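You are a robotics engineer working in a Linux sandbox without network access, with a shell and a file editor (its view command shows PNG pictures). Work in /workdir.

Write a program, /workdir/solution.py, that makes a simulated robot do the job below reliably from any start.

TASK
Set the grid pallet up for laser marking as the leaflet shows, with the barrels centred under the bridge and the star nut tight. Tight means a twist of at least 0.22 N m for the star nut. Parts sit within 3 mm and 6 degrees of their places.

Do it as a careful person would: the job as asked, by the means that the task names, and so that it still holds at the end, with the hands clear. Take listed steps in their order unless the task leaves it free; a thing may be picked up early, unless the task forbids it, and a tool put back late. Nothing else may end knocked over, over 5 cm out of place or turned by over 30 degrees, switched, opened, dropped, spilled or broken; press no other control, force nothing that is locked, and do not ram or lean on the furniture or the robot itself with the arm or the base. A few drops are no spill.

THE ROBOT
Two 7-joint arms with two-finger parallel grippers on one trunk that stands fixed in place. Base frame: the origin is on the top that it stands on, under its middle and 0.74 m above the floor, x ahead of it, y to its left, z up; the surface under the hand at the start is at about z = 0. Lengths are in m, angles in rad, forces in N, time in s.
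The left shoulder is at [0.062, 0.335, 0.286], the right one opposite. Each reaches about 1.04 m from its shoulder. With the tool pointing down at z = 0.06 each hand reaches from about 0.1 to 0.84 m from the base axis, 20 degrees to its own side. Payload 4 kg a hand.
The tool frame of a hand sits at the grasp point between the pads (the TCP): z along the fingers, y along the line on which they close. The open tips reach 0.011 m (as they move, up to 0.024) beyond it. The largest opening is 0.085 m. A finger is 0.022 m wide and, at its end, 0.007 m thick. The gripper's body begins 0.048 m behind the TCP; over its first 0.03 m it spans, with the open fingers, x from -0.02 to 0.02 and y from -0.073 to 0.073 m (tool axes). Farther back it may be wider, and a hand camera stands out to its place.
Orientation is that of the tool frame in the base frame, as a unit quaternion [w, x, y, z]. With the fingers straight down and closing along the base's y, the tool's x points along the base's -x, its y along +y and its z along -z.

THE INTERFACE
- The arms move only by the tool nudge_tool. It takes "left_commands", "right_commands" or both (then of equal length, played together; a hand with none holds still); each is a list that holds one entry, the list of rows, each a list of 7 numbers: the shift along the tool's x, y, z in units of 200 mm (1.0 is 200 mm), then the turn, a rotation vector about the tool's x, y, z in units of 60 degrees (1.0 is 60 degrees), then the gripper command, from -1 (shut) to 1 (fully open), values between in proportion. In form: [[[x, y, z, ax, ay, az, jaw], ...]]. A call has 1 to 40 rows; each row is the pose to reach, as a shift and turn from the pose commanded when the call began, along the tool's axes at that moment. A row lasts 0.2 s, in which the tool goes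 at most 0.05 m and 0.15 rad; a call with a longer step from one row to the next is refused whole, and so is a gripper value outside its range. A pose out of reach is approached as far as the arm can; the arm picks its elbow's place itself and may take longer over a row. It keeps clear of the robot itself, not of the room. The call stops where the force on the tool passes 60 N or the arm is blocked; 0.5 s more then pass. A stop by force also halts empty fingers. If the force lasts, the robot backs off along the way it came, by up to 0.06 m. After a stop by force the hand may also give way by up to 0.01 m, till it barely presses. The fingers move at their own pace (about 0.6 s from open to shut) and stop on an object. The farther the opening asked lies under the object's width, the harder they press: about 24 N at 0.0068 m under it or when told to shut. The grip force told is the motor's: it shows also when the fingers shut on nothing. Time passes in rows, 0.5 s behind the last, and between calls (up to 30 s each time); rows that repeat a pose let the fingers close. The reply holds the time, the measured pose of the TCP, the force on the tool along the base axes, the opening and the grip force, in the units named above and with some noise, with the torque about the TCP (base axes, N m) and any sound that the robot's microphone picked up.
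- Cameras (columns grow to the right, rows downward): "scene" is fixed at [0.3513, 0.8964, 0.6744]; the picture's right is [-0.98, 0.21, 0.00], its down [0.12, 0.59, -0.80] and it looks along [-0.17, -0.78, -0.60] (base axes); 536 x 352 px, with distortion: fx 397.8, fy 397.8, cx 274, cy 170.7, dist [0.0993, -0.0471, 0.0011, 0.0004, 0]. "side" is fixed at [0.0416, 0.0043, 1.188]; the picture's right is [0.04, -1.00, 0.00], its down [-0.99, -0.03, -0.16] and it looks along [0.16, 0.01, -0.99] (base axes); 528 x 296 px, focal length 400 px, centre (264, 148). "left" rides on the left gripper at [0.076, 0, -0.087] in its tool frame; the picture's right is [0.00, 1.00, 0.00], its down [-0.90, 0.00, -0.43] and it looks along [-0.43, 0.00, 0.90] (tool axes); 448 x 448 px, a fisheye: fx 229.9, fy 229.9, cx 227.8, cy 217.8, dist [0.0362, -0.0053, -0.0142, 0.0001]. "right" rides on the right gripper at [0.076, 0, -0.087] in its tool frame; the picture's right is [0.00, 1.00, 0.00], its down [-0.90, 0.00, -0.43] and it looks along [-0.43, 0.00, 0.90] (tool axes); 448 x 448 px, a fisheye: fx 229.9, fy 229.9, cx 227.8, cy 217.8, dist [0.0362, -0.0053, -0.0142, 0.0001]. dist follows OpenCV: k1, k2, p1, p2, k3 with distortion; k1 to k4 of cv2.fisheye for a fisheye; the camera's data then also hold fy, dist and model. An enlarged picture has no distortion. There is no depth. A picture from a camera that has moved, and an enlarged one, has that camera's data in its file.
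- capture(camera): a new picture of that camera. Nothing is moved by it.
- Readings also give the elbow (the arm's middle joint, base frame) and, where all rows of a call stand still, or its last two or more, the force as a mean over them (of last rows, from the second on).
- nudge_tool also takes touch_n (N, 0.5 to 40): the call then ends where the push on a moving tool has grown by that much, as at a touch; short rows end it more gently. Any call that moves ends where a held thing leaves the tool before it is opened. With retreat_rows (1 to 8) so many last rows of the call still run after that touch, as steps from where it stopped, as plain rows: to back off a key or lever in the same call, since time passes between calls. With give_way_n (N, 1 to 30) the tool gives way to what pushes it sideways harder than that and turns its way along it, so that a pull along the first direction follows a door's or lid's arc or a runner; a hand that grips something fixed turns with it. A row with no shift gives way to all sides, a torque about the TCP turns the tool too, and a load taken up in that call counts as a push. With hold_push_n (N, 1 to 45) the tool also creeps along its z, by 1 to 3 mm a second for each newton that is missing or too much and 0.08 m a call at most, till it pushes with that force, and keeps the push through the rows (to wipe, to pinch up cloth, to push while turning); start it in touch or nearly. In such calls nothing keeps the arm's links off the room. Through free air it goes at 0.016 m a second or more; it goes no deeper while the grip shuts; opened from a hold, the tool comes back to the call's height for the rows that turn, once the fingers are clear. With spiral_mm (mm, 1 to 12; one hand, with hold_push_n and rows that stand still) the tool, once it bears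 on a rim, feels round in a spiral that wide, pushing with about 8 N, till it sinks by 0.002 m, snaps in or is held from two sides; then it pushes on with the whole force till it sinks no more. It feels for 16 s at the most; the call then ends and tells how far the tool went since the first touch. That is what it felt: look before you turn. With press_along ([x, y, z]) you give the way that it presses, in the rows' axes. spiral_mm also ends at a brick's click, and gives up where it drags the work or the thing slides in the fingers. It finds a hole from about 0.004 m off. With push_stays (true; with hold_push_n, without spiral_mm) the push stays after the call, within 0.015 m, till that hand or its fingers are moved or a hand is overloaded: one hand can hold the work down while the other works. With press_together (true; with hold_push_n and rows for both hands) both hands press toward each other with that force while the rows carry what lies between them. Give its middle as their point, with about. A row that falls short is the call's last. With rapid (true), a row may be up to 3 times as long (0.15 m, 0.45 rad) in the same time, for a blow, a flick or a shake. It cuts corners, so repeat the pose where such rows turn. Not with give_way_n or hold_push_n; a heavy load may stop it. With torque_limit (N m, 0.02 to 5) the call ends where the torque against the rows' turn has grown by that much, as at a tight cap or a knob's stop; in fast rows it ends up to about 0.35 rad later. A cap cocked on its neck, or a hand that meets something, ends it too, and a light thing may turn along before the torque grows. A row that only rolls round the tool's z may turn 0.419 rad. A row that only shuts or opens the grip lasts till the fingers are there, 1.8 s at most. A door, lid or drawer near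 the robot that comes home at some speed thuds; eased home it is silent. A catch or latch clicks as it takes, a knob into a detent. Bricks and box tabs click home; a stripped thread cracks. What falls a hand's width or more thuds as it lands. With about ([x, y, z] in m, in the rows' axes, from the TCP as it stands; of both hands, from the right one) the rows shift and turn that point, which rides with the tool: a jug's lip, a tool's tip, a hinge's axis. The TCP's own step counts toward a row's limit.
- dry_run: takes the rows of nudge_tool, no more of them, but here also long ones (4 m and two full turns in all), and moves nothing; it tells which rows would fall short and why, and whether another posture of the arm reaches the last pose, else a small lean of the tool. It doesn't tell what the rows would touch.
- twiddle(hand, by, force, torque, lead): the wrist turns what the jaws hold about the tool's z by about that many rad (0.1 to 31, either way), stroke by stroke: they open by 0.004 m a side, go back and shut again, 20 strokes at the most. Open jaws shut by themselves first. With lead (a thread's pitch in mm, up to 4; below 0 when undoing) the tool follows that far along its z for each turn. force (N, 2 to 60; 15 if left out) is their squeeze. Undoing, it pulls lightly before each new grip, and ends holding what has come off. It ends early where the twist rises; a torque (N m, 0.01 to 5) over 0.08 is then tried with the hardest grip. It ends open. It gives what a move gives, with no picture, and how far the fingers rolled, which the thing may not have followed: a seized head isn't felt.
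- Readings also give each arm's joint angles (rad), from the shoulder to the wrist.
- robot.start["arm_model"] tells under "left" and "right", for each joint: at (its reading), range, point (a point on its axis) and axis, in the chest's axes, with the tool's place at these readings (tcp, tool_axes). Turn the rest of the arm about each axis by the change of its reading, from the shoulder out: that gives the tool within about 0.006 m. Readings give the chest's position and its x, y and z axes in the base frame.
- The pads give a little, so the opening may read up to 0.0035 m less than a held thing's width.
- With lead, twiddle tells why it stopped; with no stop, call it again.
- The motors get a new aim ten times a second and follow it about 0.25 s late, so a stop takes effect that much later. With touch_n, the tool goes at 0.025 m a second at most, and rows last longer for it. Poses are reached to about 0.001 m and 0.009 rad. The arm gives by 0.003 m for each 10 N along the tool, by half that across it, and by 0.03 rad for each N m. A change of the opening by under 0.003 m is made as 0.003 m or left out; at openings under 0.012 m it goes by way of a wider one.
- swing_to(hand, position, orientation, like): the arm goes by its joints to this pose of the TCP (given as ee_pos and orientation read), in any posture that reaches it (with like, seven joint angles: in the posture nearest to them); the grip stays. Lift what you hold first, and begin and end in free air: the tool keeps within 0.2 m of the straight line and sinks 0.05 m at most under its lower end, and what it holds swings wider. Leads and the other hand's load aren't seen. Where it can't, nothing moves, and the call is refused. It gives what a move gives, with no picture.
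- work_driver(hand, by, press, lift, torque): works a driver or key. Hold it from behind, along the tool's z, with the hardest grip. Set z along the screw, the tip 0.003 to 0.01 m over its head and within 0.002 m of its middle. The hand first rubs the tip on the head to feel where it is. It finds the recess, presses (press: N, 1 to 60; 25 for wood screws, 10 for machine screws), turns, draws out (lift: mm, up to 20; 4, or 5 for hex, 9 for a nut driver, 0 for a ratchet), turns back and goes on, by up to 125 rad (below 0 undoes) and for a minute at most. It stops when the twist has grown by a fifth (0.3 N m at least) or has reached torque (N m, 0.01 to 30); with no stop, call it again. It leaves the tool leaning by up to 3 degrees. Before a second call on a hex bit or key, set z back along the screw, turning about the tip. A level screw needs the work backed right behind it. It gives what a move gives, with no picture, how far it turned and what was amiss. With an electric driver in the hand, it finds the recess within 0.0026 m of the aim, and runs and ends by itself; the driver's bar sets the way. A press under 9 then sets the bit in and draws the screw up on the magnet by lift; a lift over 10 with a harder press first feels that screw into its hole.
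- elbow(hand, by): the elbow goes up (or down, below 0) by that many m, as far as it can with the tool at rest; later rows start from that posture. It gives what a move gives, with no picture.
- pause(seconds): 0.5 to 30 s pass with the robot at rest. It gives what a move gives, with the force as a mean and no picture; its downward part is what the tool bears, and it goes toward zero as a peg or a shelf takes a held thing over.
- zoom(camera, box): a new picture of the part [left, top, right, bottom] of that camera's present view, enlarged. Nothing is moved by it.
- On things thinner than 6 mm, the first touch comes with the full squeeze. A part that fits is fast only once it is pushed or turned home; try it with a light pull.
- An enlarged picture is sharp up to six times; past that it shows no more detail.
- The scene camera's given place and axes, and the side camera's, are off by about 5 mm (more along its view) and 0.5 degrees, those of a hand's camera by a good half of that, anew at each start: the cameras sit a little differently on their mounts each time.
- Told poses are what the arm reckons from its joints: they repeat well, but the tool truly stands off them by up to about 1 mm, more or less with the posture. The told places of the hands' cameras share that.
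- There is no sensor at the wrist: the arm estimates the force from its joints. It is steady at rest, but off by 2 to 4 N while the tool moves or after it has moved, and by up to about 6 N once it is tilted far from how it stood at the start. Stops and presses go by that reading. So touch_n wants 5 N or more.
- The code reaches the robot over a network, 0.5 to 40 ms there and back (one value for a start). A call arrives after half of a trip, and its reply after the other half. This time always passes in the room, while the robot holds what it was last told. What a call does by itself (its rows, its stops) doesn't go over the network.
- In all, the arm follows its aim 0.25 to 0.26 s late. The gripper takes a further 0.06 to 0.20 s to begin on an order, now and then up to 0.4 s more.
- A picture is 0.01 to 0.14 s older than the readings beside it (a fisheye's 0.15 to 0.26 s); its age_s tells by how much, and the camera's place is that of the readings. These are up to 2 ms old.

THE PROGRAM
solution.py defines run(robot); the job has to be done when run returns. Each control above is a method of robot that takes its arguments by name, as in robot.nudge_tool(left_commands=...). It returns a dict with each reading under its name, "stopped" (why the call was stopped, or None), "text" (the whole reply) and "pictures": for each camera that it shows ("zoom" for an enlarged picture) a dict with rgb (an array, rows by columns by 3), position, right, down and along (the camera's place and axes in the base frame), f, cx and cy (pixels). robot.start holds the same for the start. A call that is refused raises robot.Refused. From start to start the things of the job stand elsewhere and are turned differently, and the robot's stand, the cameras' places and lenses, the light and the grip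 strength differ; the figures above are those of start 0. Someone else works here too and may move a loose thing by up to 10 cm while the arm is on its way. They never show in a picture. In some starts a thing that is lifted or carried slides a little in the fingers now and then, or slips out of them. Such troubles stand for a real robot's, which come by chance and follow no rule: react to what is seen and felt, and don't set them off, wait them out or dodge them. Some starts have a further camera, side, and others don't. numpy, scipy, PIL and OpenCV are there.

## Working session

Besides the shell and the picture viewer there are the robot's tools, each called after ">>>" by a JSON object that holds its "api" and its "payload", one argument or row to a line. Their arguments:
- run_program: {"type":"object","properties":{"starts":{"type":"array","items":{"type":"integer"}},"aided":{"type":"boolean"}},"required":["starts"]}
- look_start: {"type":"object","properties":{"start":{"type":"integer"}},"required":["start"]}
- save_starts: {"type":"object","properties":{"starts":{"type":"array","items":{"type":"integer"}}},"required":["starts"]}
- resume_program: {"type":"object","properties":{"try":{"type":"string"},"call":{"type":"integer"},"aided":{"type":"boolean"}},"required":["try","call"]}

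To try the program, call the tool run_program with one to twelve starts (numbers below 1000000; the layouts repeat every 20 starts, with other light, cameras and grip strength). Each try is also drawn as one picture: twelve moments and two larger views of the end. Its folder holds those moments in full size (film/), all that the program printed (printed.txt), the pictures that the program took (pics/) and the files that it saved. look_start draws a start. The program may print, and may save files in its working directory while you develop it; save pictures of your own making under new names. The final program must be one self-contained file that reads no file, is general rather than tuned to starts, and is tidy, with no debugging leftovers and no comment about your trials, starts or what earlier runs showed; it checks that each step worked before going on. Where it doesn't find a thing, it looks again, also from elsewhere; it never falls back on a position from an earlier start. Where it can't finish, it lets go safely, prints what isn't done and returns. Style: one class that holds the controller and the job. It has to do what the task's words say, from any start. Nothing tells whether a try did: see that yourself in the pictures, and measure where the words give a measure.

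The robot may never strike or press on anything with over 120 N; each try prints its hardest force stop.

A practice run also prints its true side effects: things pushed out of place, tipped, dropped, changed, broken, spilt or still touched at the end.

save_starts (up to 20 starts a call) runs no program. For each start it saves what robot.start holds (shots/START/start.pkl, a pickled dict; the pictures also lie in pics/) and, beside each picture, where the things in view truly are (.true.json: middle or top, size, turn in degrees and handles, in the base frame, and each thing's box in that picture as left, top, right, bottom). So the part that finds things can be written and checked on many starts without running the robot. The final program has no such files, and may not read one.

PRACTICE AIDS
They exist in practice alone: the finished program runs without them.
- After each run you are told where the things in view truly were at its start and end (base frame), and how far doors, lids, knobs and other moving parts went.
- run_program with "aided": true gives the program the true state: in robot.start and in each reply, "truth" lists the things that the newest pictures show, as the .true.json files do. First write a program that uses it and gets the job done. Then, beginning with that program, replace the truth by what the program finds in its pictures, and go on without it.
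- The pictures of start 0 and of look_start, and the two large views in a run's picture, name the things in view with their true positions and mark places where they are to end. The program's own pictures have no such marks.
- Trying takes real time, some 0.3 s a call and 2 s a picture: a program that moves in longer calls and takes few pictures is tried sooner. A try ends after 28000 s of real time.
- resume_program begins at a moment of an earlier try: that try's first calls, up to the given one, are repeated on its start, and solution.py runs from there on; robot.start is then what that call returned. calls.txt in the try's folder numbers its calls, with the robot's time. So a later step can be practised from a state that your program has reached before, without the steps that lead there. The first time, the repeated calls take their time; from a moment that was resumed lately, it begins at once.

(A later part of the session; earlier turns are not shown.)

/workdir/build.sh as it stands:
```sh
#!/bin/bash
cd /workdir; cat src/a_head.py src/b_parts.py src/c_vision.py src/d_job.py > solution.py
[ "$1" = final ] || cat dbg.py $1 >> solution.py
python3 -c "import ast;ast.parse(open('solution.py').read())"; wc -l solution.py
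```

>>> {"api": "run_program", "payload": {
  "starts": [160,161,162,163,164,165],
  "aided": true
}}

```text
start 160: the program ran to its end; ended at 933 s after 451 calls; force stops 0; side effects: none; picture: runs/040_start160/film.png
truly, at the start (base frame, m): locating pin middle [0.221, 0.047, 0.015], turned -160.0 degrees; locating pin middle [0.436, 0.275, 0.015], turned 73.0 degrees; locating pin middle [0.163, 0.281, 0.015], turned 158.0 degrees; locating pin middle [0.208, 0.235, 0.015], turned 168.0 degrees; sensor barrel middle [0.29, -0.347, 0.018], turned -90.0 degrees; sensor barrel middle [0.29, -0.399, 0.018], turned -90.0 degrees; plate nest middle [0.236, 0.137, 0.013], turned -140.0 degrees; vee block middle [0.378, 0.402, 0.014], turned -146.0 degrees; blank tag middle [0.293, -0.259, 0.016], turned -87.0 degrees; clamp bridge middle [0.457, -0.39, 0.01], turned -16.0 degrees; star nut middle [0.146, -0.192, 0.013], turned 39.0 degrees; leaflet middle [0.608, -0.025, 0.133], turned -92.0 degrees
truly, at the end (base frame, m): locating pin middle [0.39, 0.02, 0.023], turned -58.0 degrees; locating pin middle [0.31, -0.02, 0.023], turned -29.0 degrees; locating pin middle [0.31, 0.06, 0.023], turned -78.0 degrees; locating pin middle [0.39, -0.1, 0.023], turned 156.0 degrees; sensor barrel middle [0.39, -0.01, 0.052], turned -90.0 degrees; sensor barrel middle [0.391, -0.07, 0.052], turned -90.0 degrees; plate nest middle [0.31, 0.02, 0.033], turned -90.0 degrees; vee block middle [0.39, -0.04, 0.034], turned 90.0 degrees; blank tag middle [0.31, 0.02, 0.044], turned -90.0 degrees; clamp bridge middle [0.389, -0.039, 0.061], turned 90.0 degrees; star nut middle [0.39, -0.04, 0.083], turned 160.0 degrees

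start 161: the program ran to its end; ended at 995 s after 484 calls; force stops 0; side effects: none; picture: runs/040_start161/film.png
truly, at the start (base frame, m): locating pin middle [0.206, 0.264, 0.015], turned -1.0 degrees; locating pin middle [0.143, 0.051, 0.015], turned -96.0 degrees; locating pin middle [0.235, 0.11, 0.015], turned -45.0 degrees; locating pin middle [0.344, 0.23, 0.015], turned -105.0 degrees; sensor barrel middle [0.29, -0.347, 0.018], turned -90.0 degrees; sensor barrel middle [0.29, -0.399, 0.018], turned -90.0 degrees; plate nest middle [0.4, 0.477, 0.013], turned 84.0 degrees; vee block middle [0.478, 0.333, 0.014], turned 25.0 degrees; blank tag middle [0.29, -0.253, 0.016], turned -90.0 degrees; clamp bridge middle [0.21, -0.1, 0.01], turned -99.0 degrees; star nut middle [0.515, -0.38, 0.013], turned 163.0 degrees; leaflet middle [0.606, 0.023, 0.133], turned -84.0 degrees
truly, at the end (base frame, m): locating pin middle [0.39, -0.1, 0.023], turned -12.0 degrees; locating pin middle [0.31, 0.06, 0.023], turned -61.0 degrees; locating pin middle [0.39, 0.02, 0.023], turned 56.0 degrees; locating pin middle [0.31, -0.02, 0.023], turned -95.0 degrees; sensor barrel middle [0.39, -0.011, 0.052], turned -90.0 degrees; sensor barrel middle [0.39, -0.071, 0.052], turned -90.0 degrees; plate nest middle [0.31, 0.019, 0.033], turned 90.0 degrees; vee block middle [0.39, -0.041, 0.034], turned -90.0 degrees; blank tag middle [0.31, 0.02, 0.044], turned -90.0 degrees; clamp bridge middle [0.391, -0.041, 0.061], turned -90.0 degrees; star nut middle [0.39, -0.04, 0.083], turned 169.0 degrees

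start 162: the program ran to its end; ended at 936 s after 458 calls; force stops 0; side effects: none; picture: runs/040_start162/film.png
truly, at the start (base frame, m): locating pin middle [0.259, 0.315, 0.015], turned 152.0 degrees; locating pin middle [0.158, 0.28, 0.015], turned -84.0 degrees; locating pin middle [0.1, 0.041, 0.015], turned 85.0 degrees; locating pin middle [0.423, 0.021, 0.015], turned -77.0 degrees; sensor barrel middle [0.24, -0.397, 0.018], turned -90.0 degrees; sensor barrel middle [0.24, -0.449, 0.018], turned -90.0 degrees; plate nest middle [0.354, 0.176, 0.013], turned -64.0 degrees; vee block middle [0.485, 0.318, 0.014], turned -168.0 degrees; blank tag middle [0.235, -0.313, 0.016], turned -91.0 degrees; clamp bridge middle [0.354, -0.512, 0.01], turned -48.0 degrees; star nut middle [0.257, -0.567, 0.013], turned 76.0 degrees; leaflet middle [0.562, -0.078, 0.133], turned -92.0 degrees
truly, at the end (base frame, m): locating pin middle [0.26, -0.07, 0.023], turned 169.0 degrees; locating pin middle [0.34, -0.15, 0.023], turned -51.0 degrees; locating pin middle [0.34, -0.03, 0.023], turned 119.0 degrees; locating pin middle [0.26, 0.01, 0.023], turned -101.0 degrees; sensor barrel middle [0.339, -0.06, 0.052], turned -90.0 degrees; sensor barrel middle [0.34, -0.12, 0.052], turned -90.0 degrees; plate nest middle [0.26, -0.03, 0.033], turned 90.0 degrees; vee block middle [0.341, -0.09, 0.034], turned 90.0 degrees; blank tag middle [0.26, -0.03, 0.044], turned -90.0 degrees; clamp bridge middle [0.34, -0.089, 0.062], turned 90.0 degrees; star nut middle [0.34, -0.09, 0.084], turned -52.0 degrees

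start 163: the program ran to its end; ended at 1003 s after 503 calls; force stops 0; side effects: none; picture: runs/040_start163/film.png
truly, at the start (base frame, m): locating pin middle [0.383, 0.249, 0.015], turned -160.0 degrees; locating pin middle [0.119, 0.452, 0.015], turned -119.0 degrees; locating pin middle [0.307, 0.509, 0.015], turned -27.0 degrees; locating pin middle [0.259, 0.319, 0.015], turned 68.0 degrees; sensor barrel middle [0.24, -0.297, 0.018], turned -90.0 degrees; sensor barrel middle [0.24, -0.349, 0.018], turned -90.0 degrees; plate nest middle [0.501, 0.417, 0.013], turned 51.0 degrees; vee block middle [0.009, 0.179, 0.014], turned 130.0 degrees; blank tag middle [0.243, -0.203, 0.016], turned -93.0 degrees; clamp bridge middle [0.463, -0.279, 0.01], turned -66.0 degrees; star nut middle [0.397, -0.184, 0.013], turned -143.0 degrees; leaflet middle [0.547, 0.018, 0.133], turned -87.0 degrees
truly, at the end (base frame, m): locating pin middle [0.34, -0.05, 0.023], turned -171.0 degrees; locating pin middle [0.26, 0.11, 0.023], turned 117.0 degrees; locating pin middle [0.26, 0.03, 0.023], turned -150.0 degrees; locating pin middle [0.34, 0.07, 0.023], turned 170.0 degrees; sensor barrel middle [0.34, 0.04, 0.052], turned -90.0 degrees; sensor barrel middle [0.341, -0.02, 0.052], turned -90.0 degrees; plate nest middle [0.26, 0.07, 0.033], turned -90.0 degrees; vee block middle [0.34, 0.01, 0.034], turned -90.0 degrees; blank tag middle [0.26, 0.07, 0.044], turned -90.0 degrees; clamp bridge middle [0.34, 0.01, 0.061], turned -90.0 degrees; star nut middle [0.34, 0.01, 0.083], turned 107.0 degrees

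start 164: the program ran to its end; ended at 813 s after 390 calls; force stops 0; side effects: none; picture: runs/040_start164/film.png
truly, at the start (base frame, m): locating pin middle [0.273, 0.055, 0.015], turned -17.0 degrees; locating pin middle [0.422, 0.149, 0.015], turned 48.0 degrees; locating pin middle [0.421, 0.111, 0.015], turned -90.0 degrees; locating pin middle [0.202, 0.06, 0.015], turned 31.0 degrees; sensor barrel middle [0.29, -0.447, 0.018], turned -90.0 degrees; sensor barrel middle [0.29, -0.499, 0.018], turned -90.0 degrees; plate nest middle [0.371, 0.287, 0.013], turned -167.0 degrees; vee block middle [0.068, 0.188, 0.014], turned 15.0 degrees; blank tag middle [0.286, -0.359, 0.016], turned -89.0 degrees; clamp bridge middle [0.488, -0.356, 0.01], turned 19.0 degrees; star nut middle [0.077, -0.133, 0.013], turned -111.0 degrees; leaflet middle [0.563, -0.011, 0.133], turned -89.0 degrees
truly, at the end (base frame, m): locating pin middle [0.39, -0.2, 0.023], turned -101.0 degrees; sensor barrel middle [0.39, -0.11, 0.052], turned -90.0 degrees; sensor barrel middle [0.391, -0.17, 0.052], turned -90.0 degrees; plate nest middle [0.31, -0.081, 0.033], turned 90.0 degrees; vee block middle [0.39, -0.14, 0.034], turned 90.0 degrees; blank tag middle [0.31, -0.081, 0.044], turned -90.0 degrees; clamp bridge middle [0.389, -0.139, 0.062], turned 90.0 degrees; star nut middle [0.39, -0.14, 0.083], turned 57.0 degrees

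start 165: the program ran to its end; ended at 866 s after 430 calls; force stops 0; side effects: none; picture: runs/040_start165/film.png
truly, at the start (base frame, m): locating pin middle [0.159, 0.211, 0.015], turned 159.0 degrees; locating pin middle [0.423, 0.171, 0.015], turned -138.0 degrees; locating pin middle [0.207, 0.379, 0.015], turned -129.0 degrees; locating pin middle [0.161, 0.122, 0.015], turned -19.0 degrees; sensor barrel middle [0.29, -0.347, 0.018], turned -90.0 degrees; sensor barrel middle [0.29, -0.399, 0.018], turned -90.0 degrees; plate nest middle [0.331, 0.253, 0.013], turned -106.0 degrees; vee block middle [0.47, 0.288, 0.014], turned -56.0 degrees; blank tag middle [0.289, -0.261, 0.016], turned -88.0 degrees; clamp bridge middle [0.192, -0.469, 0.01], turned -40.0 degrees; star nut middle [0.418, -0.25, 0.013], turned 52.0 degrees; leaflet middle [0.62, -0.057, 0.133], turned -91.0 degrees
truly, at the end (base frame, m): locating pin middle [0.31, -0.02, 0.023], turned 148.0 degrees; locating pin middle [0.39, -0.1, 0.023], turned -149.0 degrees; locating pin middle [0.31, 0.06, 0.023], turned -140.0 degrees; locating pin middle [0.39, 0.02, 0.023], turned 82.0 degrees; sensor barrel middle [0.39, -0.011, 0.052], turned -90.0 degrees; sensor barrel middle [0.389, -0.071, 0.052], turned -90.0 degrees; plate nest middle [0.31, 0.02, 0.033], turned -90.0 degrees; vee block middle [0.39, -0.041, 0.034], turned 90.0 degrees; blank tag middle [0.31, 0.02, 0.044], turned -90.0 degrees; clamp bridge middle [0.389, -0.039, 0.062], turned 90.0 degrees; star nut middle [0.39, -0.04, 0.083], turned -126.0 degrees
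```

```bash
cd /workdir; for d in runs/040_*; do echo $d $(grep -E "INJECT|LOST|SLIP|ASIDE|nudge_tool|PUT|DETOUR" $d/log.txt | grep -v "PUT locating" | awk '{ if($2=="INJECT") printf "| %s %s %s ", $4,$5,$6; else if($2=="PUT") printf "put(%s) ", $NF; else if ($2=="plan") printf "det "; else printf "%s ", $2}'); cat $d/printed.txt; done
```

```text
runs/040_start160 | block early 53 put(3) | nest late 34 LOST put(3) | tag early 25 put(2) | barrel late -25 LOST put(3) | barrel early -25 put(2) | bridge early -40 put(2) put(1)
runs/040_start161 | block early 41 put(2) | nest late -10 LOST put(3) | tag late 25 LOST put(3) | barrel early 25 put(2) | barrel early -11 put(2) | bridge late 42 LOST LOST put(4) put(1)
runs/040_start162 SLIP SLIP | block late 62 LOST put(3) | nest early 57 LOST put(3) | tag late 25 LOST put(3) | barrel early -24 put(2) | barrel late -10 put(2) | bridge early 39 put(2) put(1)
runs/040_start163 | block late -30 LOST put(3) | nest late -50 LOST put(3) | tag early 25 put(2) | barrel late 17 LOST put(3) | barrel late 25 LOST put(3) | bridge late 36 LOST put(3) put(1)
runs/040_start164 | block early 55 put(2) | nest late 51 LOST put(3) | tag early -17 put(2) | barrel early 12 put(2) | barrel early 25 put(2) | bridge early -20 put(2) put(1)
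runs/040_start165 | block early 27 put(2) | nest early 59 put(2) | tag late 25 LOST put(3) | barrel early -25 put(2) | barrel early 19 put(2) | bridge late -44 LOST put(3) put(1)
```

```bash
cd /workdir; cat x_slip.py; ./build.sh x_slip.py
```

```text
def run(robot):
    j=PalletJob(_R(robot)); _J[0]=j
    rng=np.random.default_rng(int(abs(robot.start['left_ee_pos'][0])*1e4)+int(robot.start['pictures']['left']['rgb'].sum()))
    PROB={'locating pin':.2,'vee block':.4,'plate nest':.4,'blank tag':.5,'sensor barrel':.45,'clamp bridge':.5,'star nut':.5}
    done=set(); tr0=PalletJob.travel; f0=PalletJob.follow; st={'armed':False}
    sd0=PalletJob.set_down
    def set_down(s,hand,goal,step=None):
        st['armed']=step is not None and id(step) not in done and rng.random()<PROB[s.held.kind.name]
        if step is not None: done.add(id(step))
        return sd0(s,hand,goal,step)
    def travel(s,hand,goal):
        st['in']=st['armed'] and s.held is not None and s.held.hand==hand; return tr0(s,hand,goal)
    def follow(s,hand,poses,**o):
        if not(st['armed'] and s.held and s.held.hand==hand and sys._getframe(1).f_code.co_name=='travel'): return f0(s,hand,poses,**o)
        st['armed']=False; n=len(poses); k=int(min(rng.integers(max(n//3,2),n+2),n-1))
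        if k>30: f0(s,hand,poses[:k-20]); poses=poses[k-20:]; k=20
        tool=s.tool(hand); P=(list(poses)+[poses[-1]]*2)[:k+2]
        rows=[[*(step_between(tool,p)/np.repeat([.2,np.pi/3],3)).tolist(),-1 if i<k-1 else 1] for i,p in enumerate(P)]
        s.call('nudge_tool',**{hand+'_commands':[rows]}); s.set_jaws(hand,0.0)
        _log('INJECT',s.held.kind.name,'row',k,'of',n); return False
    PalletJob.set_down=set_down; PalletJob.follow=follow
    try: j.run()
    except Exception:
        import traceback; traceback.print_exc(file=_sys.stdout)
    _dump()
sys=_sys
1630 solution.py
```

>>> {"api": "run_program", "payload": {
  "starts": [166,167,168,169,170,171,172,173],
  "aided": true
}}

```text
start 166: the program ran to its end; ended at 1640 s after 776 calls; force stops 0; side effects: none; picture: runs/041_start166/film.png
truly, at the start (base frame, m): locating pin middle [0.091, 0.254, 0.015], turned 105.0 degrees; locating pin middle [0.186, 0.164, 0.015], turned -37.0 degrees; locating pin middle [0.343, 0.235, 0.015], turned 97.0 degrees; locating pin middle [0.263, 0.138, 0.015], turned -44.0 degrees; sensor barrel middle [0.29, -0.297, 0.018], turned -90.0 degrees; sensor barrel middle [0.29, -0.349, 0.018], turned -90.0 degrees; plate nest middle [0.2, 0.501, 0.013], turned -142.0 degrees; vee block middle [0.445, 0.262, 0.014], turned -120.0 degrees; blank tag middle [0.29, -0.203, 0.016], turned -90.0 degrees; clamp bridge middle [0.457, -0.204, 0.01], turned 76.0 degrees; star nut middle [0.389, -0.38, 0.013], turned -62.0 degrees; leaflet middle [0.614, 0.02, 0.133], turned -90.0 degrees
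truly, at the end (base frame, m): locating pin middle [0.39, -0.05, 0.023], turned -48.0 degrees; locating pin middle [0.39, 0.07, 0.023], turned -162.0 degrees; sensor barrel middle [0.39, 0.04, 0.052], turned -90.0 degrees; sensor barrel middle [0.388, -0.02, 0.052], turned 90.0 degrees; plate nest middle [0.31, 0.07, 0.033], turned 90.0 degrees; vee block middle [0.39, 0.01, 0.034], turned 90.0 degrees; blank tag middle [0.31, 0.07, 0.044], turned 90.0 degrees; clamp bridge middle [0.39, 0.01, 0.061], turned 90.0 degrees; star nut middle [0.39, 0.01, 0.083], turned 167.0 degrees

start 167: the program ran to its end; ended at 889 s after 402 calls; force stops 0; side effects: none; picture: runs/041_start167/film.png
truly, at the start (base frame, m): locating pin middle [0.309, 0.173, 0.015], turned 19.0 degrees; locating pin middle [0.137, 0.354, 0.015], turned 156.0 degrees; locating pin middle [0.334, 0.264, 0.015], turned 72.0 degrees; locating pin middle [0.259, 0.153, 0.015], turned -112.0 degrees; sensor barrel middle [0.29, -0.347, 0.018], turned -90.0 degrees; sensor barrel middle [0.29, -0.399, 0.018], turned -90.0 degrees; plate nest middle [0.39, 0.321, 0.013], turned 88.0 degrees; vee block middle [0.555, 0.308, 0.014], turned -80.0 degrees; blank tag middle [0.29, -0.253, 0.016], turned -90.0 degrees; clamp bridge middle [0.454, -0.431, 0.01], turned -13.0 degrees; star nut middle [0.179, -0.264, 0.013], turned 17.0 degrees; leaflet middle [0.583, -0.064, 0.133], turned -102.0 degrees
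truly, at the end (base frame, m): locating pin middle [0.39, 0.02, 0.023], turned 121.0 degrees; locating pin middle [0.31, 0.06, 0.023], turned -79.0 degrees; locating pin middle [0.31, -0.02, 0.023], turned 82.0 degrees; locating pin middle [0.39, -0.1, 0.023], turned -168.0 degrees; sensor barrel middle [0.39, -0.011, 0.052], turned -90.0 degrees; sensor barrel middle [0.39, -0.071, 0.052], turned -90.0 degrees; plate nest middle [0.31, 0.02, 0.033], turned 90.0 degrees; vee block middle [0.39, -0.041, 0.034], turned 90.0 degrees; blank tag middle [0.31, 0.02, 0.044], turned -90.0 degrees; clamp bridge middle [0.39, -0.04, 0.061], turned 90.0 degrees; star nut middle [0.39, -0.04, 0.083], turned -136.0 degrees

start 168: the program ran to its end; ended at 1246 s after 595 calls; force stops 0; side effects: none; picture: runs/041_start168/film.png
truly, at the start (base frame, m): locating pin middle [0.404, 0.279, 0.015], turned 91.0 degrees; locating pin middle [0.2, 0.188, 0.015], turned -125.0 degrees; locating pin middle [0.377, 0.33, 0.015], turned 127.0 degrees; locating pin middle [0.233, 0.055, 0.015], turned 163.0 degrees; sensor barrel middle [0.29, -0.247, 0.018], turned -90.0 degrees; sensor barrel middle [0.29, -0.299, 0.018], turned -90.0 degrees; plate nest middle [0.457, 0.421, 0.013], turned 122.0 degrees; vee block middle [0.596, 0.422, 0.014], turned 70.0 degrees; blank tag middle [0.29, -0.153, 0.016], turned -90.0 degrees; clamp bridge middle [0.232, -0.03, 0.01], turned 130.0 degrees; star nut middle [0.107, -0.218, 0.013], turned 82.0 degrees; leaflet middle [0.597, 0.021, 0.133], turned -92.0 degrees
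truly, at the end (base frame, m): sensor barrel middle [0.39, 0.09, 0.052], turned -90.0 degrees; sensor barrel middle [0.39, 0.03, 0.052], turned -90.0 degrees; plate nest middle [0.31, 0.119, 0.033], turned -91.0 degrees; vee block middle [0.389, 0.06, 0.034], turned -90.0 degrees; blank tag middle [0.31, 0.119, 0.044], turned -90.0 degrees; clamp bridge middle [0.39, 0.06, 0.061], turned -90.0 degrees; star nut middle [0.39, 0.06, 0.083], turned -77.0 degrees

start 169: the program ran to its end; ended at 1189 s after 572 calls; force stops 0; side effects: none; picture: runs/041_start169/film.png
truly, at the start (base frame, m): locating pin middle [0.14, 0.352, 0.015], turned -58.0 degrees; locating pin middle [0.224, 0.116, 0.015], turned 49.0 degrees; locating pin middle [0.219, 0.231, 0.015], turned -36.0 degrees; locating pin middle [0.101, 0.197, 0.015], turned -116.0 degrees; sensor barrel middle [0.29, -0.347, 0.018], turned -90.0 degrees; sensor barrel middle [0.29, -0.399, 0.018], turned -90.0 degrees; plate nest middle [0.354, 0.218, 0.013], turned -71.0 degrees; vee block middle [0.39, 0.396, 0.014], turned -145.0 degrees; blank tag middle [0.29, -0.253, 0.016], turned -90.0 degrees; clamp bridge middle [0.349, -0.149, 0.011], turned -2.0 degrees; star nut middle [0.151, -0.138, 0.013], turned -136.0 degrees; leaflet middle [0.569, 0.066, 0.133], turned -92.0 degrees
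truly, at the end (base frame, m): locating pin middle [0.31, 0.06, 0.023], turned 21.0 degrees; locating pin middle [0.39, 0.02, 0.023], turned 149.0 degrees; locating pin middle [0.31, -0.02, 0.023], turned -25.0 degrees; locating pin middle [0.39, -0.1, 0.023], turned -105.0 degrees; sensor barrel middle [0.39, -0.01, 0.052], turned 90.0 degrees; sensor barrel middle [0.389, -0.07, 0.052], turned 90.0 degrees; plate nest middle [0.31, 0.02, 0.033], turned 90.0 degrees; vee block middle [0.39, -0.04, 0.034], turned 90.0 degrees; blank tag middle [0.31, 0.02, 0.044], turned -90.0 degrees; clamp bridge middle [0.391, -0.04, 0.061], turned -90.0 degrees; star nut middle [0.39, -0.04, 0.083], turned 167.0 degrees

start 170: the program ran to its end; ended at 978 s after 483 calls; force stops 0; side effects: none; picture: runs/041_start170/film.png
truly, at the start (base frame, m): locating pin middle [0.464, 0.339, 0.015], turned 174.0 degrees; locating pin middle [0.507, 0.491, 0.015], turned -166.0 degrees; locating pin middle [0.455, 0.292, 0.015], turned -143.0 degrees; locating pin middle [0.546, 0.37, 0.015], turned 121.0 degrees; sensor barrel middle [0.29, -0.247, 0.018], turned -90.0 degrees; sensor barrel middle [0.29, -0.299, 0.018], turned -90.0 degrees; plate nest middle [0.309, 0.33, 0.013], turned -104.0 degrees; vee block middle [0.339, 0.553, 0.014], turned 73.0 degrees; blank tag middle [0.293, -0.162, 0.016], turned -87.0 degrees; clamp bridge middle [0.15, -0.074, 0.01], turned -35.0 degrees; star nut middle [0.162, -0.282, 0.013], turned -32.0 degrees; leaflet middle [0.61, 0.037, 0.133], turned -86.0 degrees
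truly, at the end (base frame, m): locating pin middle [0.39, 0.0, 0.023], turned -164.0 degrees; locating pin middle [0.31, 0.16, 0.023], turned -171.0 degrees; locating pin middle [0.31, 0.08, 0.023], turned -154.0 degrees; locating pin middle [0.39, 0.12, 0.023], turned 42.0 degrees; sensor barrel middle [0.29, -0.247, 0.018], turned -90.0 degrees; sensor barrel middle [0.29, -0.299, 0.018], turned -90.0 degrees; plate nest middle [0.309, 0.33, 0.013], turned -104.0 degrees; vee block middle [0.491, 0.074, 0.014], turned 93.0 degrees; blank tag middle [0.293, -0.162, 0.016], turned -87.0 degrees; clamp bridge middle [0.15, -0.074, 0.01], turned -35.0 degrees; star nut middle [0.162, -0.282, 0.013], turned -32.0 degrees
Not done: the vee block could not be put in its place. Still to be set up: vee block, plate nest, blank tag, sensor barrel, sensor barrel, clamp bridge, star nut.

start 171: the program ran to its end; ended at 1324 s after 607 calls; force stops 0; side effects: none; picture: runs/041_start171/film.png
truly, at the start (base frame, m): locating pin middle [0.314, -0.008, 0.015], turned -30.0 degrees; locating pin middle [0.474, -0.129, 0.015], turned -158.0 degrees; locating pin middle [0.413, -0.026, 0.015], turned 75.0 degrees; locating pin middle [0.09, -0.085, 0.015], turned -83.0 degrees; sensor barrel middle [0.29, -0.547, 0.018], turned -90.0 degrees; sensor barrel middle [0.29, -0.599, 0.018], turned -90.0 degrees; plate nest middle [0.108, 0.19, 0.013], turned -95.0 degrees; vee block middle [0.5, 0.147, 0.014], turned -4.0 degrees; blank tag middle [0.29, -0.453, 0.016], turned -90.0 degrees; clamp bridge middle [0.417, -0.67, 0.01], turned 171.0 degrees; star nut middle [0.427, -0.474, 0.013], turned -89.0 degrees; leaflet middle [0.599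, -0.195, 0.133], turned -89.0 degrees
truly, at the end (base frame, m): locating pin middle [0.39, -0.3, 0.023], turned 71.0 degrees; sensor barrel middle [0.39, -0.21, 0.052], turned -90.0 degrees; sensor barrel middle [0.389, -0.27, 0.052], turned -90.0 degrees; plate nest middle [0.31, -0.18, 0.033], turned -90.0 degrees; vee block middle [0.39, -0.24, 0.034], turned -90.0 degrees; blank tag middle [0.31, -0.18, 0.044], turned 90.0 degrees; clamp bridge middle [0.39, -0.24, 0.061], turned 90.0 degrees; star nut middle [0.39, -0.24, 0.083], turned -12.0 degrees

start 172: the program ran to its end; ended at 1163 s after 537 calls; force stops 0; side effects: none; picture: runs/041_start172/film.png
truly, at the start (base frame, m): locating pin middle [0.368, 0.249, 0.015], turned 99.0 degrees; locating pin middle [0.422, 0.042, 0.015], turned -127.0 degrees; locating pin middle [0.19, 0.293, 0.015], turned 22.0 degrees; locating pin middle [0.452, 0.18, 0.015], turned 106.0 degrees; sensor barrel middle [0.29, -0.447, 0.018], turned -90.0 degrees; sensor barrel middle [0.29, -0.499, 0.018], turned -90.0 degrees; plate nest middle [0.1, 0.12, 0.013], turned -27.0 degrees; vee block middle [0.406, 0.087, 0.014], turned -179.0 degrees; blank tag middle [0.29, -0.353, 0.016], turned -90.0 degrees; clamp bridge middle [0.382, -0.301, 0.01], turned 68.0 degrees; star nut middle [0.18, -0.385, 0.013], turned 5.0 degrees; leaflet middle [0.613, -0.121, 0.133], turned -92.0 degrees
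truly, at the end (base frame, m): locating pin middle [0.39, -0.08, 0.023], turned -160.0 degrees; locating pin middle [0.31, -0.04, 0.023], turned 124.0 degrees; locating pin middle [0.31, -0.12, 0.023], turned -17.0 degrees; sensor barrel middle [0.39, -0.109, 0.052], turned -90.0 degrees; sensor barrel middle [0.391, -0.169, 0.052], turned 90.0 degrees; plate nest middle [0.31, -0.081, 0.033], turned 90.0 degrees; vee block middle [0.39, -0.139, 0.034], turned -90.0 degrees; blank tag middle [0.31, -0.081, 0.044], turned -90.0 degrees; clamp bridge middle [0.389, -0.14, 0.061], turned 90.0 degrees; star nut middle [0.39, -0.14, 0.083], turned -73.0 degrees

start 173: the program ran to its end; ended at 1963 s after 879 calls; force stops 0; side effects: none; picture: runs/041_start173/film.png
truly, at the start (base frame, m): locating pin middle [0.215, 0.056, 0.015], turned 77.0 degrees; locating pin middle [0.391, 0.188, 0.015], turned -19.0 degrees; locating pin middle [0.192, 0.26, 0.015], turned -96.0 degrees; locating pin middle [0.225, 0.164, 0.015], turned -63.0 degrees; sensor barrel middle [0.29, -0.297, 0.018], turned -90.0 degrees; sensor barrel middle [0.29, -0.349, 0.018], turned -90.0 degrees; plate nest middle [0.363, 0.405, 0.013], turned -143.0 degrees; vee block middle [0.493, 0.377, 0.014], turned -75.0 degrees; blank tag middle [0.29, -0.203, 0.016], turned -90.0 degrees; clamp bridge middle [0.393, -0.358, 0.01], turned -77.0 degrees; star nut middle [0.072, -0.109, 0.013], turned 38.0 degrees; leaflet middle [0.572, -0.076, 0.133], turned -90.0 degrees
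truly, at the end (base frame, m): locating pin middle [0.39, 0.07, 0.023], turned 11.0 degrees; locating pin middle [0.31, 0.11, 0.023], turned 125.0 degrees; locating pin middle [0.31, 0.03, 0.023], turned -101.0 degrees; locating pin middle [0.39, -0.05, 0.023], turned 35.0 degrees; sensor barrel middle [0.39, 0.04, 0.052], turned 90.0 degrees; sensor barrel middle [0.389, -0.02, 0.052], turned 90.0 degrees; plate nest middle [0.311, 0.07, 0.033], turned -90.0 degrees; vee block middle [0.39, 0.01, 0.034], turned 90.0 degrees; blank tag middle [0.31, 0.07, 0.044], turned 90.0 degrees; clamp bridge middle [0.39, 0.01, 0.061], turned 90.0 degrees; star nut middle [0.39, 0.01, 0.083], turned -71.0 degrees
```

```bash
cd /workdir; python3 sm.py 041; grep -n "INJECT" runs/041_start170/log.txt; grep -v " Q \|settle\|x3\|lower left" runs/041_start170/log.txt | awk '/INJECT vee/{f=1} f' | cut -c1-200 | head -70
```

```text
041_start166 put 12 elb 0.32 t 1639.8 INJECT:tag@336 SLIP:tag@336 LOST:tag@352 loc.93 DET@379 INJECT:bar@511 SLIP:bar@511 LOST:bar@536 loc.30 loc.36 loc.25 loc.32 loc.42 loc.28 DET@761 INJECT:bri@892 SLIP:bri@892 LOST:bri@907 loc.74 LOST:bar@1011 loc.77 DET@1039 INJECT:nut@1291 SLIP:nut@1291 LOST:nut@1293 loc.70 DET@1350 
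041_start167 put 11 elb 0.27 t 888.7 SPIRAL@198 UNWIND:Tru@246 INJECT:nut@533 SLIP:nut@533 LOST:nut@534 loc.68 DET@603 
041_start168 put 11 elb 0.23 t 1246.2 INJECT:pin@199 SLIP:pin@199 LOST:pin@215 loc.73 INJECT:nes@411 SLIP:nes@411 LOST:nes@426 loc.74 DET@456 STOP@551 TRAVEL:False@555 SLIP:tag@555 LOST:tag@570 loc.91 DET@598 LOST:tag@632 loc.92 DET@661 SPIRAL@729 LOST:bri@868 loc.07 loc.43 
041_start169 put 11 elb 0.37 t 1188.8 INJECT:blo@270 SLIP:blo@270 LOST:blo@271 loc.61 DET@300 INJECT:nes@411 SLIP:nes@411 LOST:nes@434 loc.66 INJECT:tag@528 SLIP:tag@528 LOST:tag@529 loc.93 INJECT:bar@636 SLIP:bar@636 LOST:bar@638 loc.58 INJECT:bar@773 SLIP:bar@773 LOST:bar@774 loc.64 
041_start170 put 4 elb 0 t 977.8 INJECT:pin@226 SLIP:pin@226 LOST:pin@227 loc.55 DET@256 INJECT:blo@352 SLIP:blo@352 LOST:blo@367 loc.63 NOPLAN:blo@396 LOST:blo@396 loc.64 NOPLAN:blo@441 LOST:blo@441 loc.64 NOPLAN:blo@489 LOST:blo@489 loc.65 NOPLAN:blo@535 LOST:blo@535 loc.66 NOPLAN:blo@579 LOST:blo@579 loc.65 NOPLAN:blo@624 LOST:blo@624 loc.64 NOPLAN:blo@666 LOST:blo@666 loc.65 NOPLAN:blo@707 LOST:blo@707 loc.65 NOPLAN:blo@749 LOST:blo@749 loc.65 NOPLAN:blo@793 LOST:blo@793 loc.66 NOPLAN:blo@834 LOST:blo@834 loc.65 NOPLAN:blo@876 LOST:blo@876 loc.65 NOPLAN:blo@920 LOST:blo@920 loc.64 Not done: the vee block could not be put in its place. Still to be set up: vee block, plate nest, blank tag, sensor barrel, sensor barrel, clamp bridge, star nut.
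041_start171 put 11 elb 0.35 t 1323.9 STOP@315 TRAVEL:False@318 SLIP:nes@318 LOST:nes@320 loc.67 DET@368 INJECT:bri@591 SLIP:bri@591 LOST:bri@592 loc.06 loc.17 loc.07 loc.12 loc.12 loc.39 loc.32 loc.78 DET@890 LOST:nut@1036 loc.87 
041_start172 put 11 elb 0.36 t 1163.4 INJECT:nes@310 SLIP:nes@310 LOST:nes@311 loc.75 INJECT:bar@473 SLIP:bar@473 LOST:bar@475 loc.70 DET@537 UNWIND:Tru@721 INJECT:nut@763 SLIP:nut@763 LOST:nut@764 loc.76 DET@854 SPIRAL@933 
041_start173 put 11 elb 0.4 t 1963.3 STOP@129 TRAVEL:False@131 SLIP:pin@131 LOST:pin@132 loc.27 loc.70 PUSH@319 SLIP:pin@322 LOST:pin@345 loc.00 loc.31 UNWIND:Tru@477 INJECT:nes@539 SLIP:nes@539 LOST:nes@541 loc.74 STOP@656 TRAVEL:False@657 SLIP:nes@657 INJECT:tag@696 SLIP:tag@696 LOST:tag@712 loc.93 DET@739 STOP@769 SLIP:tag@770 LOST:tag@772 loc.00 loc.92 DET@843 INJECT:bar@992 SLIP:bar@992 LOST:bar@1008 loc.32 loc.27 loc.33 loc.32 loc.25 DET@1205 LOST:bar@1235 loc.24 loc.26 loc.28 loc.15 loc.12 loc.49 DET@1412 INJECT:nut@1574 SLIP:nut@1574 LOST:nut@1575 loc.80 DET@1645 
109: 226.2 INJECT locating pin row 10 of 20
194: 352.6 INJECT vee block row 26 of 27
 352.6 INJECT vee block row 26 of 27
 352.6   TRAVEL left False [-0.1  0.9 -0.1 -4.4 -0.8 -0.8] elbow z 0.66 off 0.03
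 352.6 SLIP vee block tool [391.6  59.6 133.9]
 367.8    fit#77  block  share 0.03 step [-0.2 -0.  -0.   0.2 -0.1 -0.4] [379.1  65.1  33.4] yaw 90.5 tilt 0.2| true [491.  74.  14.] yaw 93.0 tilt 0
 367.8    fit#78  block  share 0.05 step [ 0.1 -0.3 -0.  -0.4 -0.1 -1.8] [379.4  64.9  33.5] yaw 90.4 tilt 0.2| true [491.  74.  14.] yaw 93.0 tilt 0
 367.8    fit#79  block  share 0.04 step [ 0.1  0.1 -0.   0.2 -0.3  1.6] [379.3  65.2  33.5] yaw 90.6 tilt 0.2| true [491.  74.  14.] yaw 93.0 tilt 0
 367.8    fit#81  block  share 0.04 step [ 0.3  0.2  0.  -0.1 -0.7 -0.3] [378.6  65.2  33.5] yaw 90.9 tilt 0.2| true [491.  74.  14.] yaw 93.0 tilt 0
 367.8    fit#82  block  share 0.05 step [-0.2 -0.2 -0.  -0.2  0.4 -2. ] [379.   64.6  33.4] yaw 90.8 tilt 0.2| true [491.  74.  14.] yaw 93.0 tilt 0
 367.8    fit#83  block  share 0.04 step [ 0.2 -0.3 -0.  -0.4  0.4 -0.3] [379.1  65.1  33.4] yaw 90.9 tilt 0.2| true [491.  74.  14.] yaw 93.0 tilt 0
 367.8 LOST vee block at [390.3  59.7  34. ]
 381.9 SEEK#1 vee block truth [([491, 74, 14], 93.0, 0)]
 396.8    locate#85  block at [489.6  73.6  14. ] share 0.63 [491.2  73.5  14.4] yaw 93.6 tilt 5.1| true [491.  74.  14.] yaw 93.0 tilt 0
 396.8    fit#86  block  share 0.55 step [-0.1  0.3 -0.3 -4.   0.2 -1.1] [491.3  73.6  13.8] yaw -86.4 tilt 2.9| true [491.  74.  14.] yaw 93.0 tilt 0
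 396.8    fit#87  block  share 0.73 step [-1.  -0.2  0.   1.7 -2.7  1.5] [490.4  73.1  14.1] yaw -86.3 tilt 2.7| true [491.  74.  14.] yaw 93.0 tilt 0
 396.8    fit#88  block  share 0.72 step [ 0.2  0.   0.   8.6 -1.9  0.1] [491.6  73.3  14.1] yaw -86.4 tilt 2.8| true [491.  74.  14.] yaw 93.0 tilt 0
 396.8    fit#90  block  share 0.30 step [ 0.1  0.2  0.   0.4 -0.1 -0.7] [494.3  74.3  13.9] yaw -86.0 tilt 178.7| true [491.  74.  14.] yaw 93.0 tilt 0
 396.8    fit#91  block  share 0.47 step [ 0.3 -0.2 -0.1 -0.9 -0.6 -4.6] [494.4  73.9  13.7] yaw -86.2 tilt 178.6| true [491.  74.  14.] yaw 93.0 tilt 0
 396.8    fit#92  block  share 0.39 step [-0.1 -2.3  0.1  1.5 -0.6 -1.9] [494.1  71.9  13.9] yaw -86.0 tilt 178.6| true [491.  74.  14.] yaw 93.0 tilt 0
 396.8    fit#94  block  share 0.42 step [-0.2  0.1  0.3 -1.2 12.5 -2.2] [483.9  74.7  21.5] yaw -85.0 tilt 85.9| true [491.  74.  14.] yaw 93.0 tilt 0
 396.8    fit#95  block  share 0.12 step [ 0.6 -0.1 -0.1 -2.2  0.8 -6.6] [484.7  74.5  21.2] yaw -85.2 tilt 86.6| true [491.  74.  14.] yaw 93.0 tilt 0
 396.8    fit#96  block  share 0.10 step [ 0.  -0.4  0.   1.1 -0.3  2.4] [484.1  74.2  21.3] yaw -84.7 tilt 86.6| true [491.  74.  14.] yaw 93.0 tilt 0
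 396.8    sought bl[491  73  14] ne[313 328  13] ta[ 293 -163   15] nu[ 163 -
 396.8 REVIEW
 396.8   NOPLAN vee block
 396.8 LOST vee block at [491.4  73.3  14. ]
 427.4 SEEK#2 vee block truth [([491, 74, 14], 93.0, 0)]
 441.7    locate#98  block at [489.4  73.3  14. ] share 0.64 [491.4  73.5  14.2] yaw 93.6 tilt 4.6| true [491.  74.  14.] yaw 93.0 tilt 0
 441.7    fit#99  block  share 0.55 step [-0.1  0.2 -0.1 -0.3 -0.2 -0.6] [491.5  73.9  13.4] yaw -86.4 tilt 2.1| true [491.  74.  14.] yaw 93.0 tilt 0
 441.7    fit#100  block  share 0.72 step [-1.3 -0.6  0.2  3.1 -1.1  1.8] [490.3  73.   13.7] yaw -86.3 tilt 2.0| true [491.  74.  14.] yaw 93.0 tilt 0
 441.7    fit#101  block  share 0.65 step [ 0.  -0.   0.1  4.3 -2.7  2. ] [491.7  73.6  13.7] yaw -86.3 tilt 1.9| true [491.  74.  14.] yaw 93.0 tilt 0
 441.7    fit#103  block  share 0.29 step [ 0.1  0.3 -0.  -0.4 -0.5 -1.4] [494.4  74.4  13.8] yaw -86.0 tilt 178.5| true [491.  74.  14.] yaw 93.0 tilt 0
 441.7    fit#104  block  share 0.46 step [ 0.2 -0.3 -0.  -0.1 -1.2 -3.7] [494.6  73.8  13.8] yaw -86.1 tilt 178.4| true [491.  74.  14.] yaw 93.0 tilt 0
 441.7    fit#105  block  share 0.39 step [-0.1 -2.3  0.1  0.9 -0.3 -1.6] [494.2  71.8  14. ] yaw -86.0 tilt 178.5| true [491.  74.  14.] yaw 93.0 tilt 0
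 441.7    fit#107  block  share 0.26 step [-0.1  0.1  0.   0.1 -0.2  0.4] [488.4  69.9  18. ] yaw -86.3 tilt 95.3| true [491.  74.  14.] yaw 93.0 tilt 0
 441.7    fit#108  block  share 0.40 step [  0.3   1.1   0.3  -0.2 -16.5  -0.6] [488.8  70.9  18.4] yaw -86.3 tilt 96.2| true [491.  74.  14.] yaw 93.0 tilt 0
 441.7    fit#109  block  share 0.21 step [-3.9 -0.3  0.2  1.9 -5.   7. ] [484.6  69.5  18.2] yaw -85.9 tilt 95.5| true [491.  74.  14.] yaw 93.0 tilt 0
 441.7    sought bl[491  73  14] ne[313 328  13] ta[ 293 -163   15] nu[ 163 -
 441.7   NOPLAN vee block
 441.7 LOST vee block at [491.4  73.5  14. ]
 475.3 SEEK#3 vee block truth [([491, 74, 14], 93.0, 0)]
 489.7    locate#111  block at [489.4  73.5  14. ] share 0.64 [491.3  73.3  14.4] yaw 93.7 tilt 4.7| true [491.  74.  14.] yaw 93.0 tilt 0
 489.7    fit#112  block  share 0.55 step [-0.   0.3 -0.2 -2.2 -0.1 -0.4] [491.4  73.9  13.8] yaw -86.4 tilt 2.5| true [491.  74.  14.] yaw 93.0 tilt 0
 489.7    fit#113  block  share 0.73 step [-0.8 -0.7  0.   2.7 -2.   1.6] [490.6  72.9  14. ] yaw -86.3 tilt 2.3| true [491.  74.  14.] yaw 93.0 tilt 0
 489.7    fit#114  block  share 0.72 step [ 0.2  0.1  0.1  8.6 -2.3  0.4] [491.7  73.6  14.1] yaw -86.3 tilt 2.3| true [491.  74.  14.] yaw 93.0 tilt 0
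 489.7    fit#116  block  share 0.29 step [ 0.1  0.4 -0.  -0.6 -0.5 -1.6] [494.5  74.4  13.8] yaw -86.0 tilt 178.2| true [491.  74.  14.] yaw 93.0 tilt 0
 489.7    fit#117  block  share 0.47 step [ 0.3 -0.4 -0.1 -0.4 -1.1 -4.7] [494.7  73.6  13.7] yaw -86.2 tilt 178.2| true [491.  74.  14.] yaw 93.0 tilt 0
 489.7    fit#118  block  share 0.39 step [-0.3 -2.2  0.1  1.4 -0.6 -1.8] [494.1  71.8  13.9] yaw -86.0 tilt 178.2| true [491.  74.  14.] yaw 93.0 tilt 0
 489.7    fit#120  block  share 0.25 step [-0.8  0.  -0.1 -6.  -0.7 11.1] [488.3  70.   18.5] yaw -86.2 tilt 95.5| true [491.  74.  14.] yaw 93.0 tilt 0
 489.7    fit#121  block  share 0.42 step [  0.1   1.2   0.3   2.  -15.4   1.9] [489.2  71.2  18.9] yaw -86.7 tilt 96.4| true [491.  74.  14.] yaw 93.0 tilt 0
 489.7    fit#122  block  share 0.09 step [ 0.9 -0.1 -0.   0.   1.7  0.3] [489.9  69.9  18.5] yaw -86.8 tilt 95.4| true [491.  74.  14.] yaw 93.0 tilt 0
 489.7    sought bl[491  73  14] ne[313 328  13] ta[ 293 -163   15] nu[ 163 -
 489.7   NOPLAN vee block
 489.7 LOST vee block at [491.4  73.5  14. ]
 521.2 SEEK#4 vee block truth [([491, 74, 14], 93.0, 0)]
 535.5    locate#124  block at [489.4  73.5  14. ] share 0.65 [491.2  73.3  14.7] yaw 93.7 tilt 3.7| true [491.  74.  14.] yaw 93.0 tilt 0
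 535.5    fit#125  block  share 0.55 step [-0.   0.9 -0.3 -6.1  0.5 -1.7] [491.3  73.8  14.3] yaw -86.5 tilt 2.4| true [491.  74.  14.] yaw 93.0 tilt 0
 535.5    fit#126  block  share 0.72 step [-0.6 -0.  -0.1 -0.6 -1.6  3. ] [490.6  72.8  14.5] yaw -86.2 tilt 2.3| true [491.  74.  14.] yaw 93.0 tilt 0
 535.5    fit#127  block  share 0.73 step [ 0.1  0.4 -0.1 10.  -1.6 -0.2] [491.4  73.3  14.6] yaw -86.4 tilt 2.3| true [491.  74.  14.] yaw 93.0 tilt 0
 535.5    fit#129  block  share 0.27 step [ 0.1  0.3 -0.1  4.  -0.6 -4.5] [492.1  74.5   9.4] yaw -87.5 tilt 177.2| true [491.  74.  14.] yaw 93.0 tilt 0
 535.5    fit#130  block  share 0.51 step [ 0.  -0.6 -0.  -2.9 -0.8 -3.2] [492.   73.5   9.5] yaw -87.5 tilt 177.6| true [491.  74.  14.] yaw 93.0 tilt 0
 535.5    fit#131  block  share 0.52 step [ 0.2  0.2 -0.  -0.5  0.6  7.7] [492.2  74.4   9.5] yaw -86.8 tilt 177.5| true [491.  74.  14.] yaw 93.0 tilt 0
 535.5    fit#133  block  share 0.27 step [-0.1  0.4  0.   0.3 -0.9  0.6] [488.3  70.   18.2] yaw -86.2 tilt 95.1| true [491.  74.  14.] yaw 93.0 tilt 0
 535.5    fit#134  block  share 0.40 step [  0.4   1.3   0.3   0.1 -18.2  -1.2] [488.9  70.9  18.6] yaw -86.3 tilt 96.1| true [491.  74.  14.] yaw 93.0 tilt 0
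 535.5    fit#135  block  share 0.08 step [ 0.8 -0.  -0.1  1.   1.6  0.1] [489.2  69.6  18.1] yaw -86.3 tilt 95.0| true [491.  74.  14.] yaw 93.0 tilt 0
 535.5    sought bl[491  72  14] ne[313 328  13] ta[ 293 -163   15] nu[ 163 -
 535.5   NOPLAN vee block
 535.5 LOST vee block at [491.3  72.9  14. ]
 565.5 SEEK#5 vee block truth [([491, 74, 14], 93.0, 0)]
 579.7    locate#137  block at [491.3  72.9  14. ] share 0.66 [491.2  73.6  14.3] yaw -86.4 tilt 3.9| true [491.  74.  14.] yaw 93.0 tilt 0
 579.7    fit#138  block  share 0.56 step [-0.   0.2 -0.2 -2.1 -0.  -0.3] [491.3  73.8  13.8] yaw -86.4 tilt 2.5| true [491.  74.  14.] yaw 93.0 tilt 0
```

```bash
cd /workdir; cat tp2.py | head -50
```

```text
exec(open('tp.py').read().split("if __name__")[0])
def one(n):
    rng=np.random.default_rng(n); j,steps,T=world(n%20)
    cases=[(i,r) for i,s in enumerate(steps) for r in range(1,len(s.kind.rests))]+[(6,0),(7,0),(8,0),(8,0)]
    i,r=cases[n%len(cases)]
    for s in steps[:i]:
        l=[t for t in j.things if t.kind is s.kind and not t.placed]
        if l: vars(l[0]).update(vars(loose_part(s.kind,j.pallet['left']@s.place))); l[0].placed=True
    s=steps[i]; k=s.kind; l=[t for t in j.things if t.kind is k and not t.placed]
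    j.things=[t for t in j.things if not l or t is not l[0]]
    B=packed(j.on_bench()+j.tall); pts=skin(k,300)[0]+k.middle
    for _ in range(2000):
        xy=rng.uniform((-.2,-.22),(.14,.22)); on=abs(xy[0])<.085 and abs(xy[1])<.12
        P=j.pallet['left']@shift(*xy,TOP*on)@turn('z',rng.uniform(0,7))@k.rests[r]
        if box_distance(apply(P,pts),B).min()>-.0002: break
    thing=loose_part(k,P); j.things.append(thing); out='%3d %s rest %d %s'%(n,k.name[-6:],r,np.int32(xy*1e3))
    try: return out+play(j,s,thing)
    except RuntimeError as e: return out+' '+str(e)
from multiprocessing import Pool
for r in Pool(2).imap(one,range(int(sys.argv[1]),int(sys.argv[2]))): print(r)
```

```bash
cd /workdir; cat tp.py
```

```text
# offline planner test on the saved layouts: python3 tp.py [layouts]
import pickle,glob,time,sys,json
exec(''.join(open('src/%s.py'%f).read() for f in('a_head','b_parts','c_vision','d_job')))
np.set_printoptions(precision=1,suppress=True,linewidth=200)
KS={k.name:k for k,_ in KIT}
def world(n):
    st=pickle.load(open('shots/%d/start.pkl'%n,'rb')); j=PalletJob(SimpleNamespace(start=st)); T=[]
    for f in glob.glob('shots/%d/pics/*.true.json'%n):
        d=json.load(open(f)); d=d['things'] if isinstance(d,dict) else d
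        for t in d:
            if not any(u['name']==t['name'] and np.linalg.norm(np.subtract(u['centre'],t['centre']))<.005 for u in T): T.append(t)
    b=max([t for t in T if t['name']=='sensor barrel'],key=lambda t:t['centre'][1])
    pal=shift(b['centre'][0]+.08,b['centre'][1]+.347); j.pallet={h:pal for h in HANDS}; x,y=pal[:2,3]; j.centre=x-.04,y
    j.tall.append((shift(x+.375,y,.5),(.02,1,.5),0.)); j.low=boxes_of(PALLET,pal)+boxes_of(TRAY,shift(x-.08,y-.313)@turn('z',np.pi/2))
    for t in T:
        if t['name']=='leaflet':
            L=shift(*t['centre'][:2])@turn('z',np.radians((t['yaw']+45)%90-45))@shift(-.0965); j.tall.append((L@turn('y',.5)@shift(z=.15),(0,.21,.15),.003))
        if t['name'] in KS:
            k=KS[t['name']]; j.things.append(loose_part(k,shift(*t['centre'][:2],k.stand)@turn('z',np.radians(t['yaw']))@k.rests[0]))
    j.by_tint=np.array([(-.06,.06,.02),(-.06,-.02,.02),(.02,.02,.02),(.02,-.1,.02)])
    return j,j.steps(),T
def play(j,step,thing,n=6):
    out=''
    for step.tries in range(1,n+1):
        t=time.process_time(); p=j.next_move(thing,step); t=time.process_time()-t
        if p is None: return out+" NOPLAN"
        out+=' %s%s:%.1f'%('' if p.step else 'D',p.hand[0],p.cost)+(' l%.2f>%.2f'%(lean_of(p.pick),lean_of(p.goal@p.grip)) if abs(lean_of(p.pick))>.01 else '')+('(%ds)'%t if t>2 else '')
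        vars(thing).update(vars(loose_part(thing.kind,p.goal)))
        if p.step: thing.placed=True; break
    else: out+=" LOOP"
    return out
def one(n):
    j,steps,T=world(n); out='%2d'%n
    for s in steps:
        l=[t for t in j.things if t.kind is s.kind and not t.placed]
        out+=' |'+s.kind.name.split()[-1][:2]+(play(j,s,l[0]) if l else ' ?')
    return out
if __name__=='__main__':
    from multiprocessing import Pool
    for r in Pool(2).imap(one,[int(a) for a in sys.argv[1:]] or range(20)): print(r)
```

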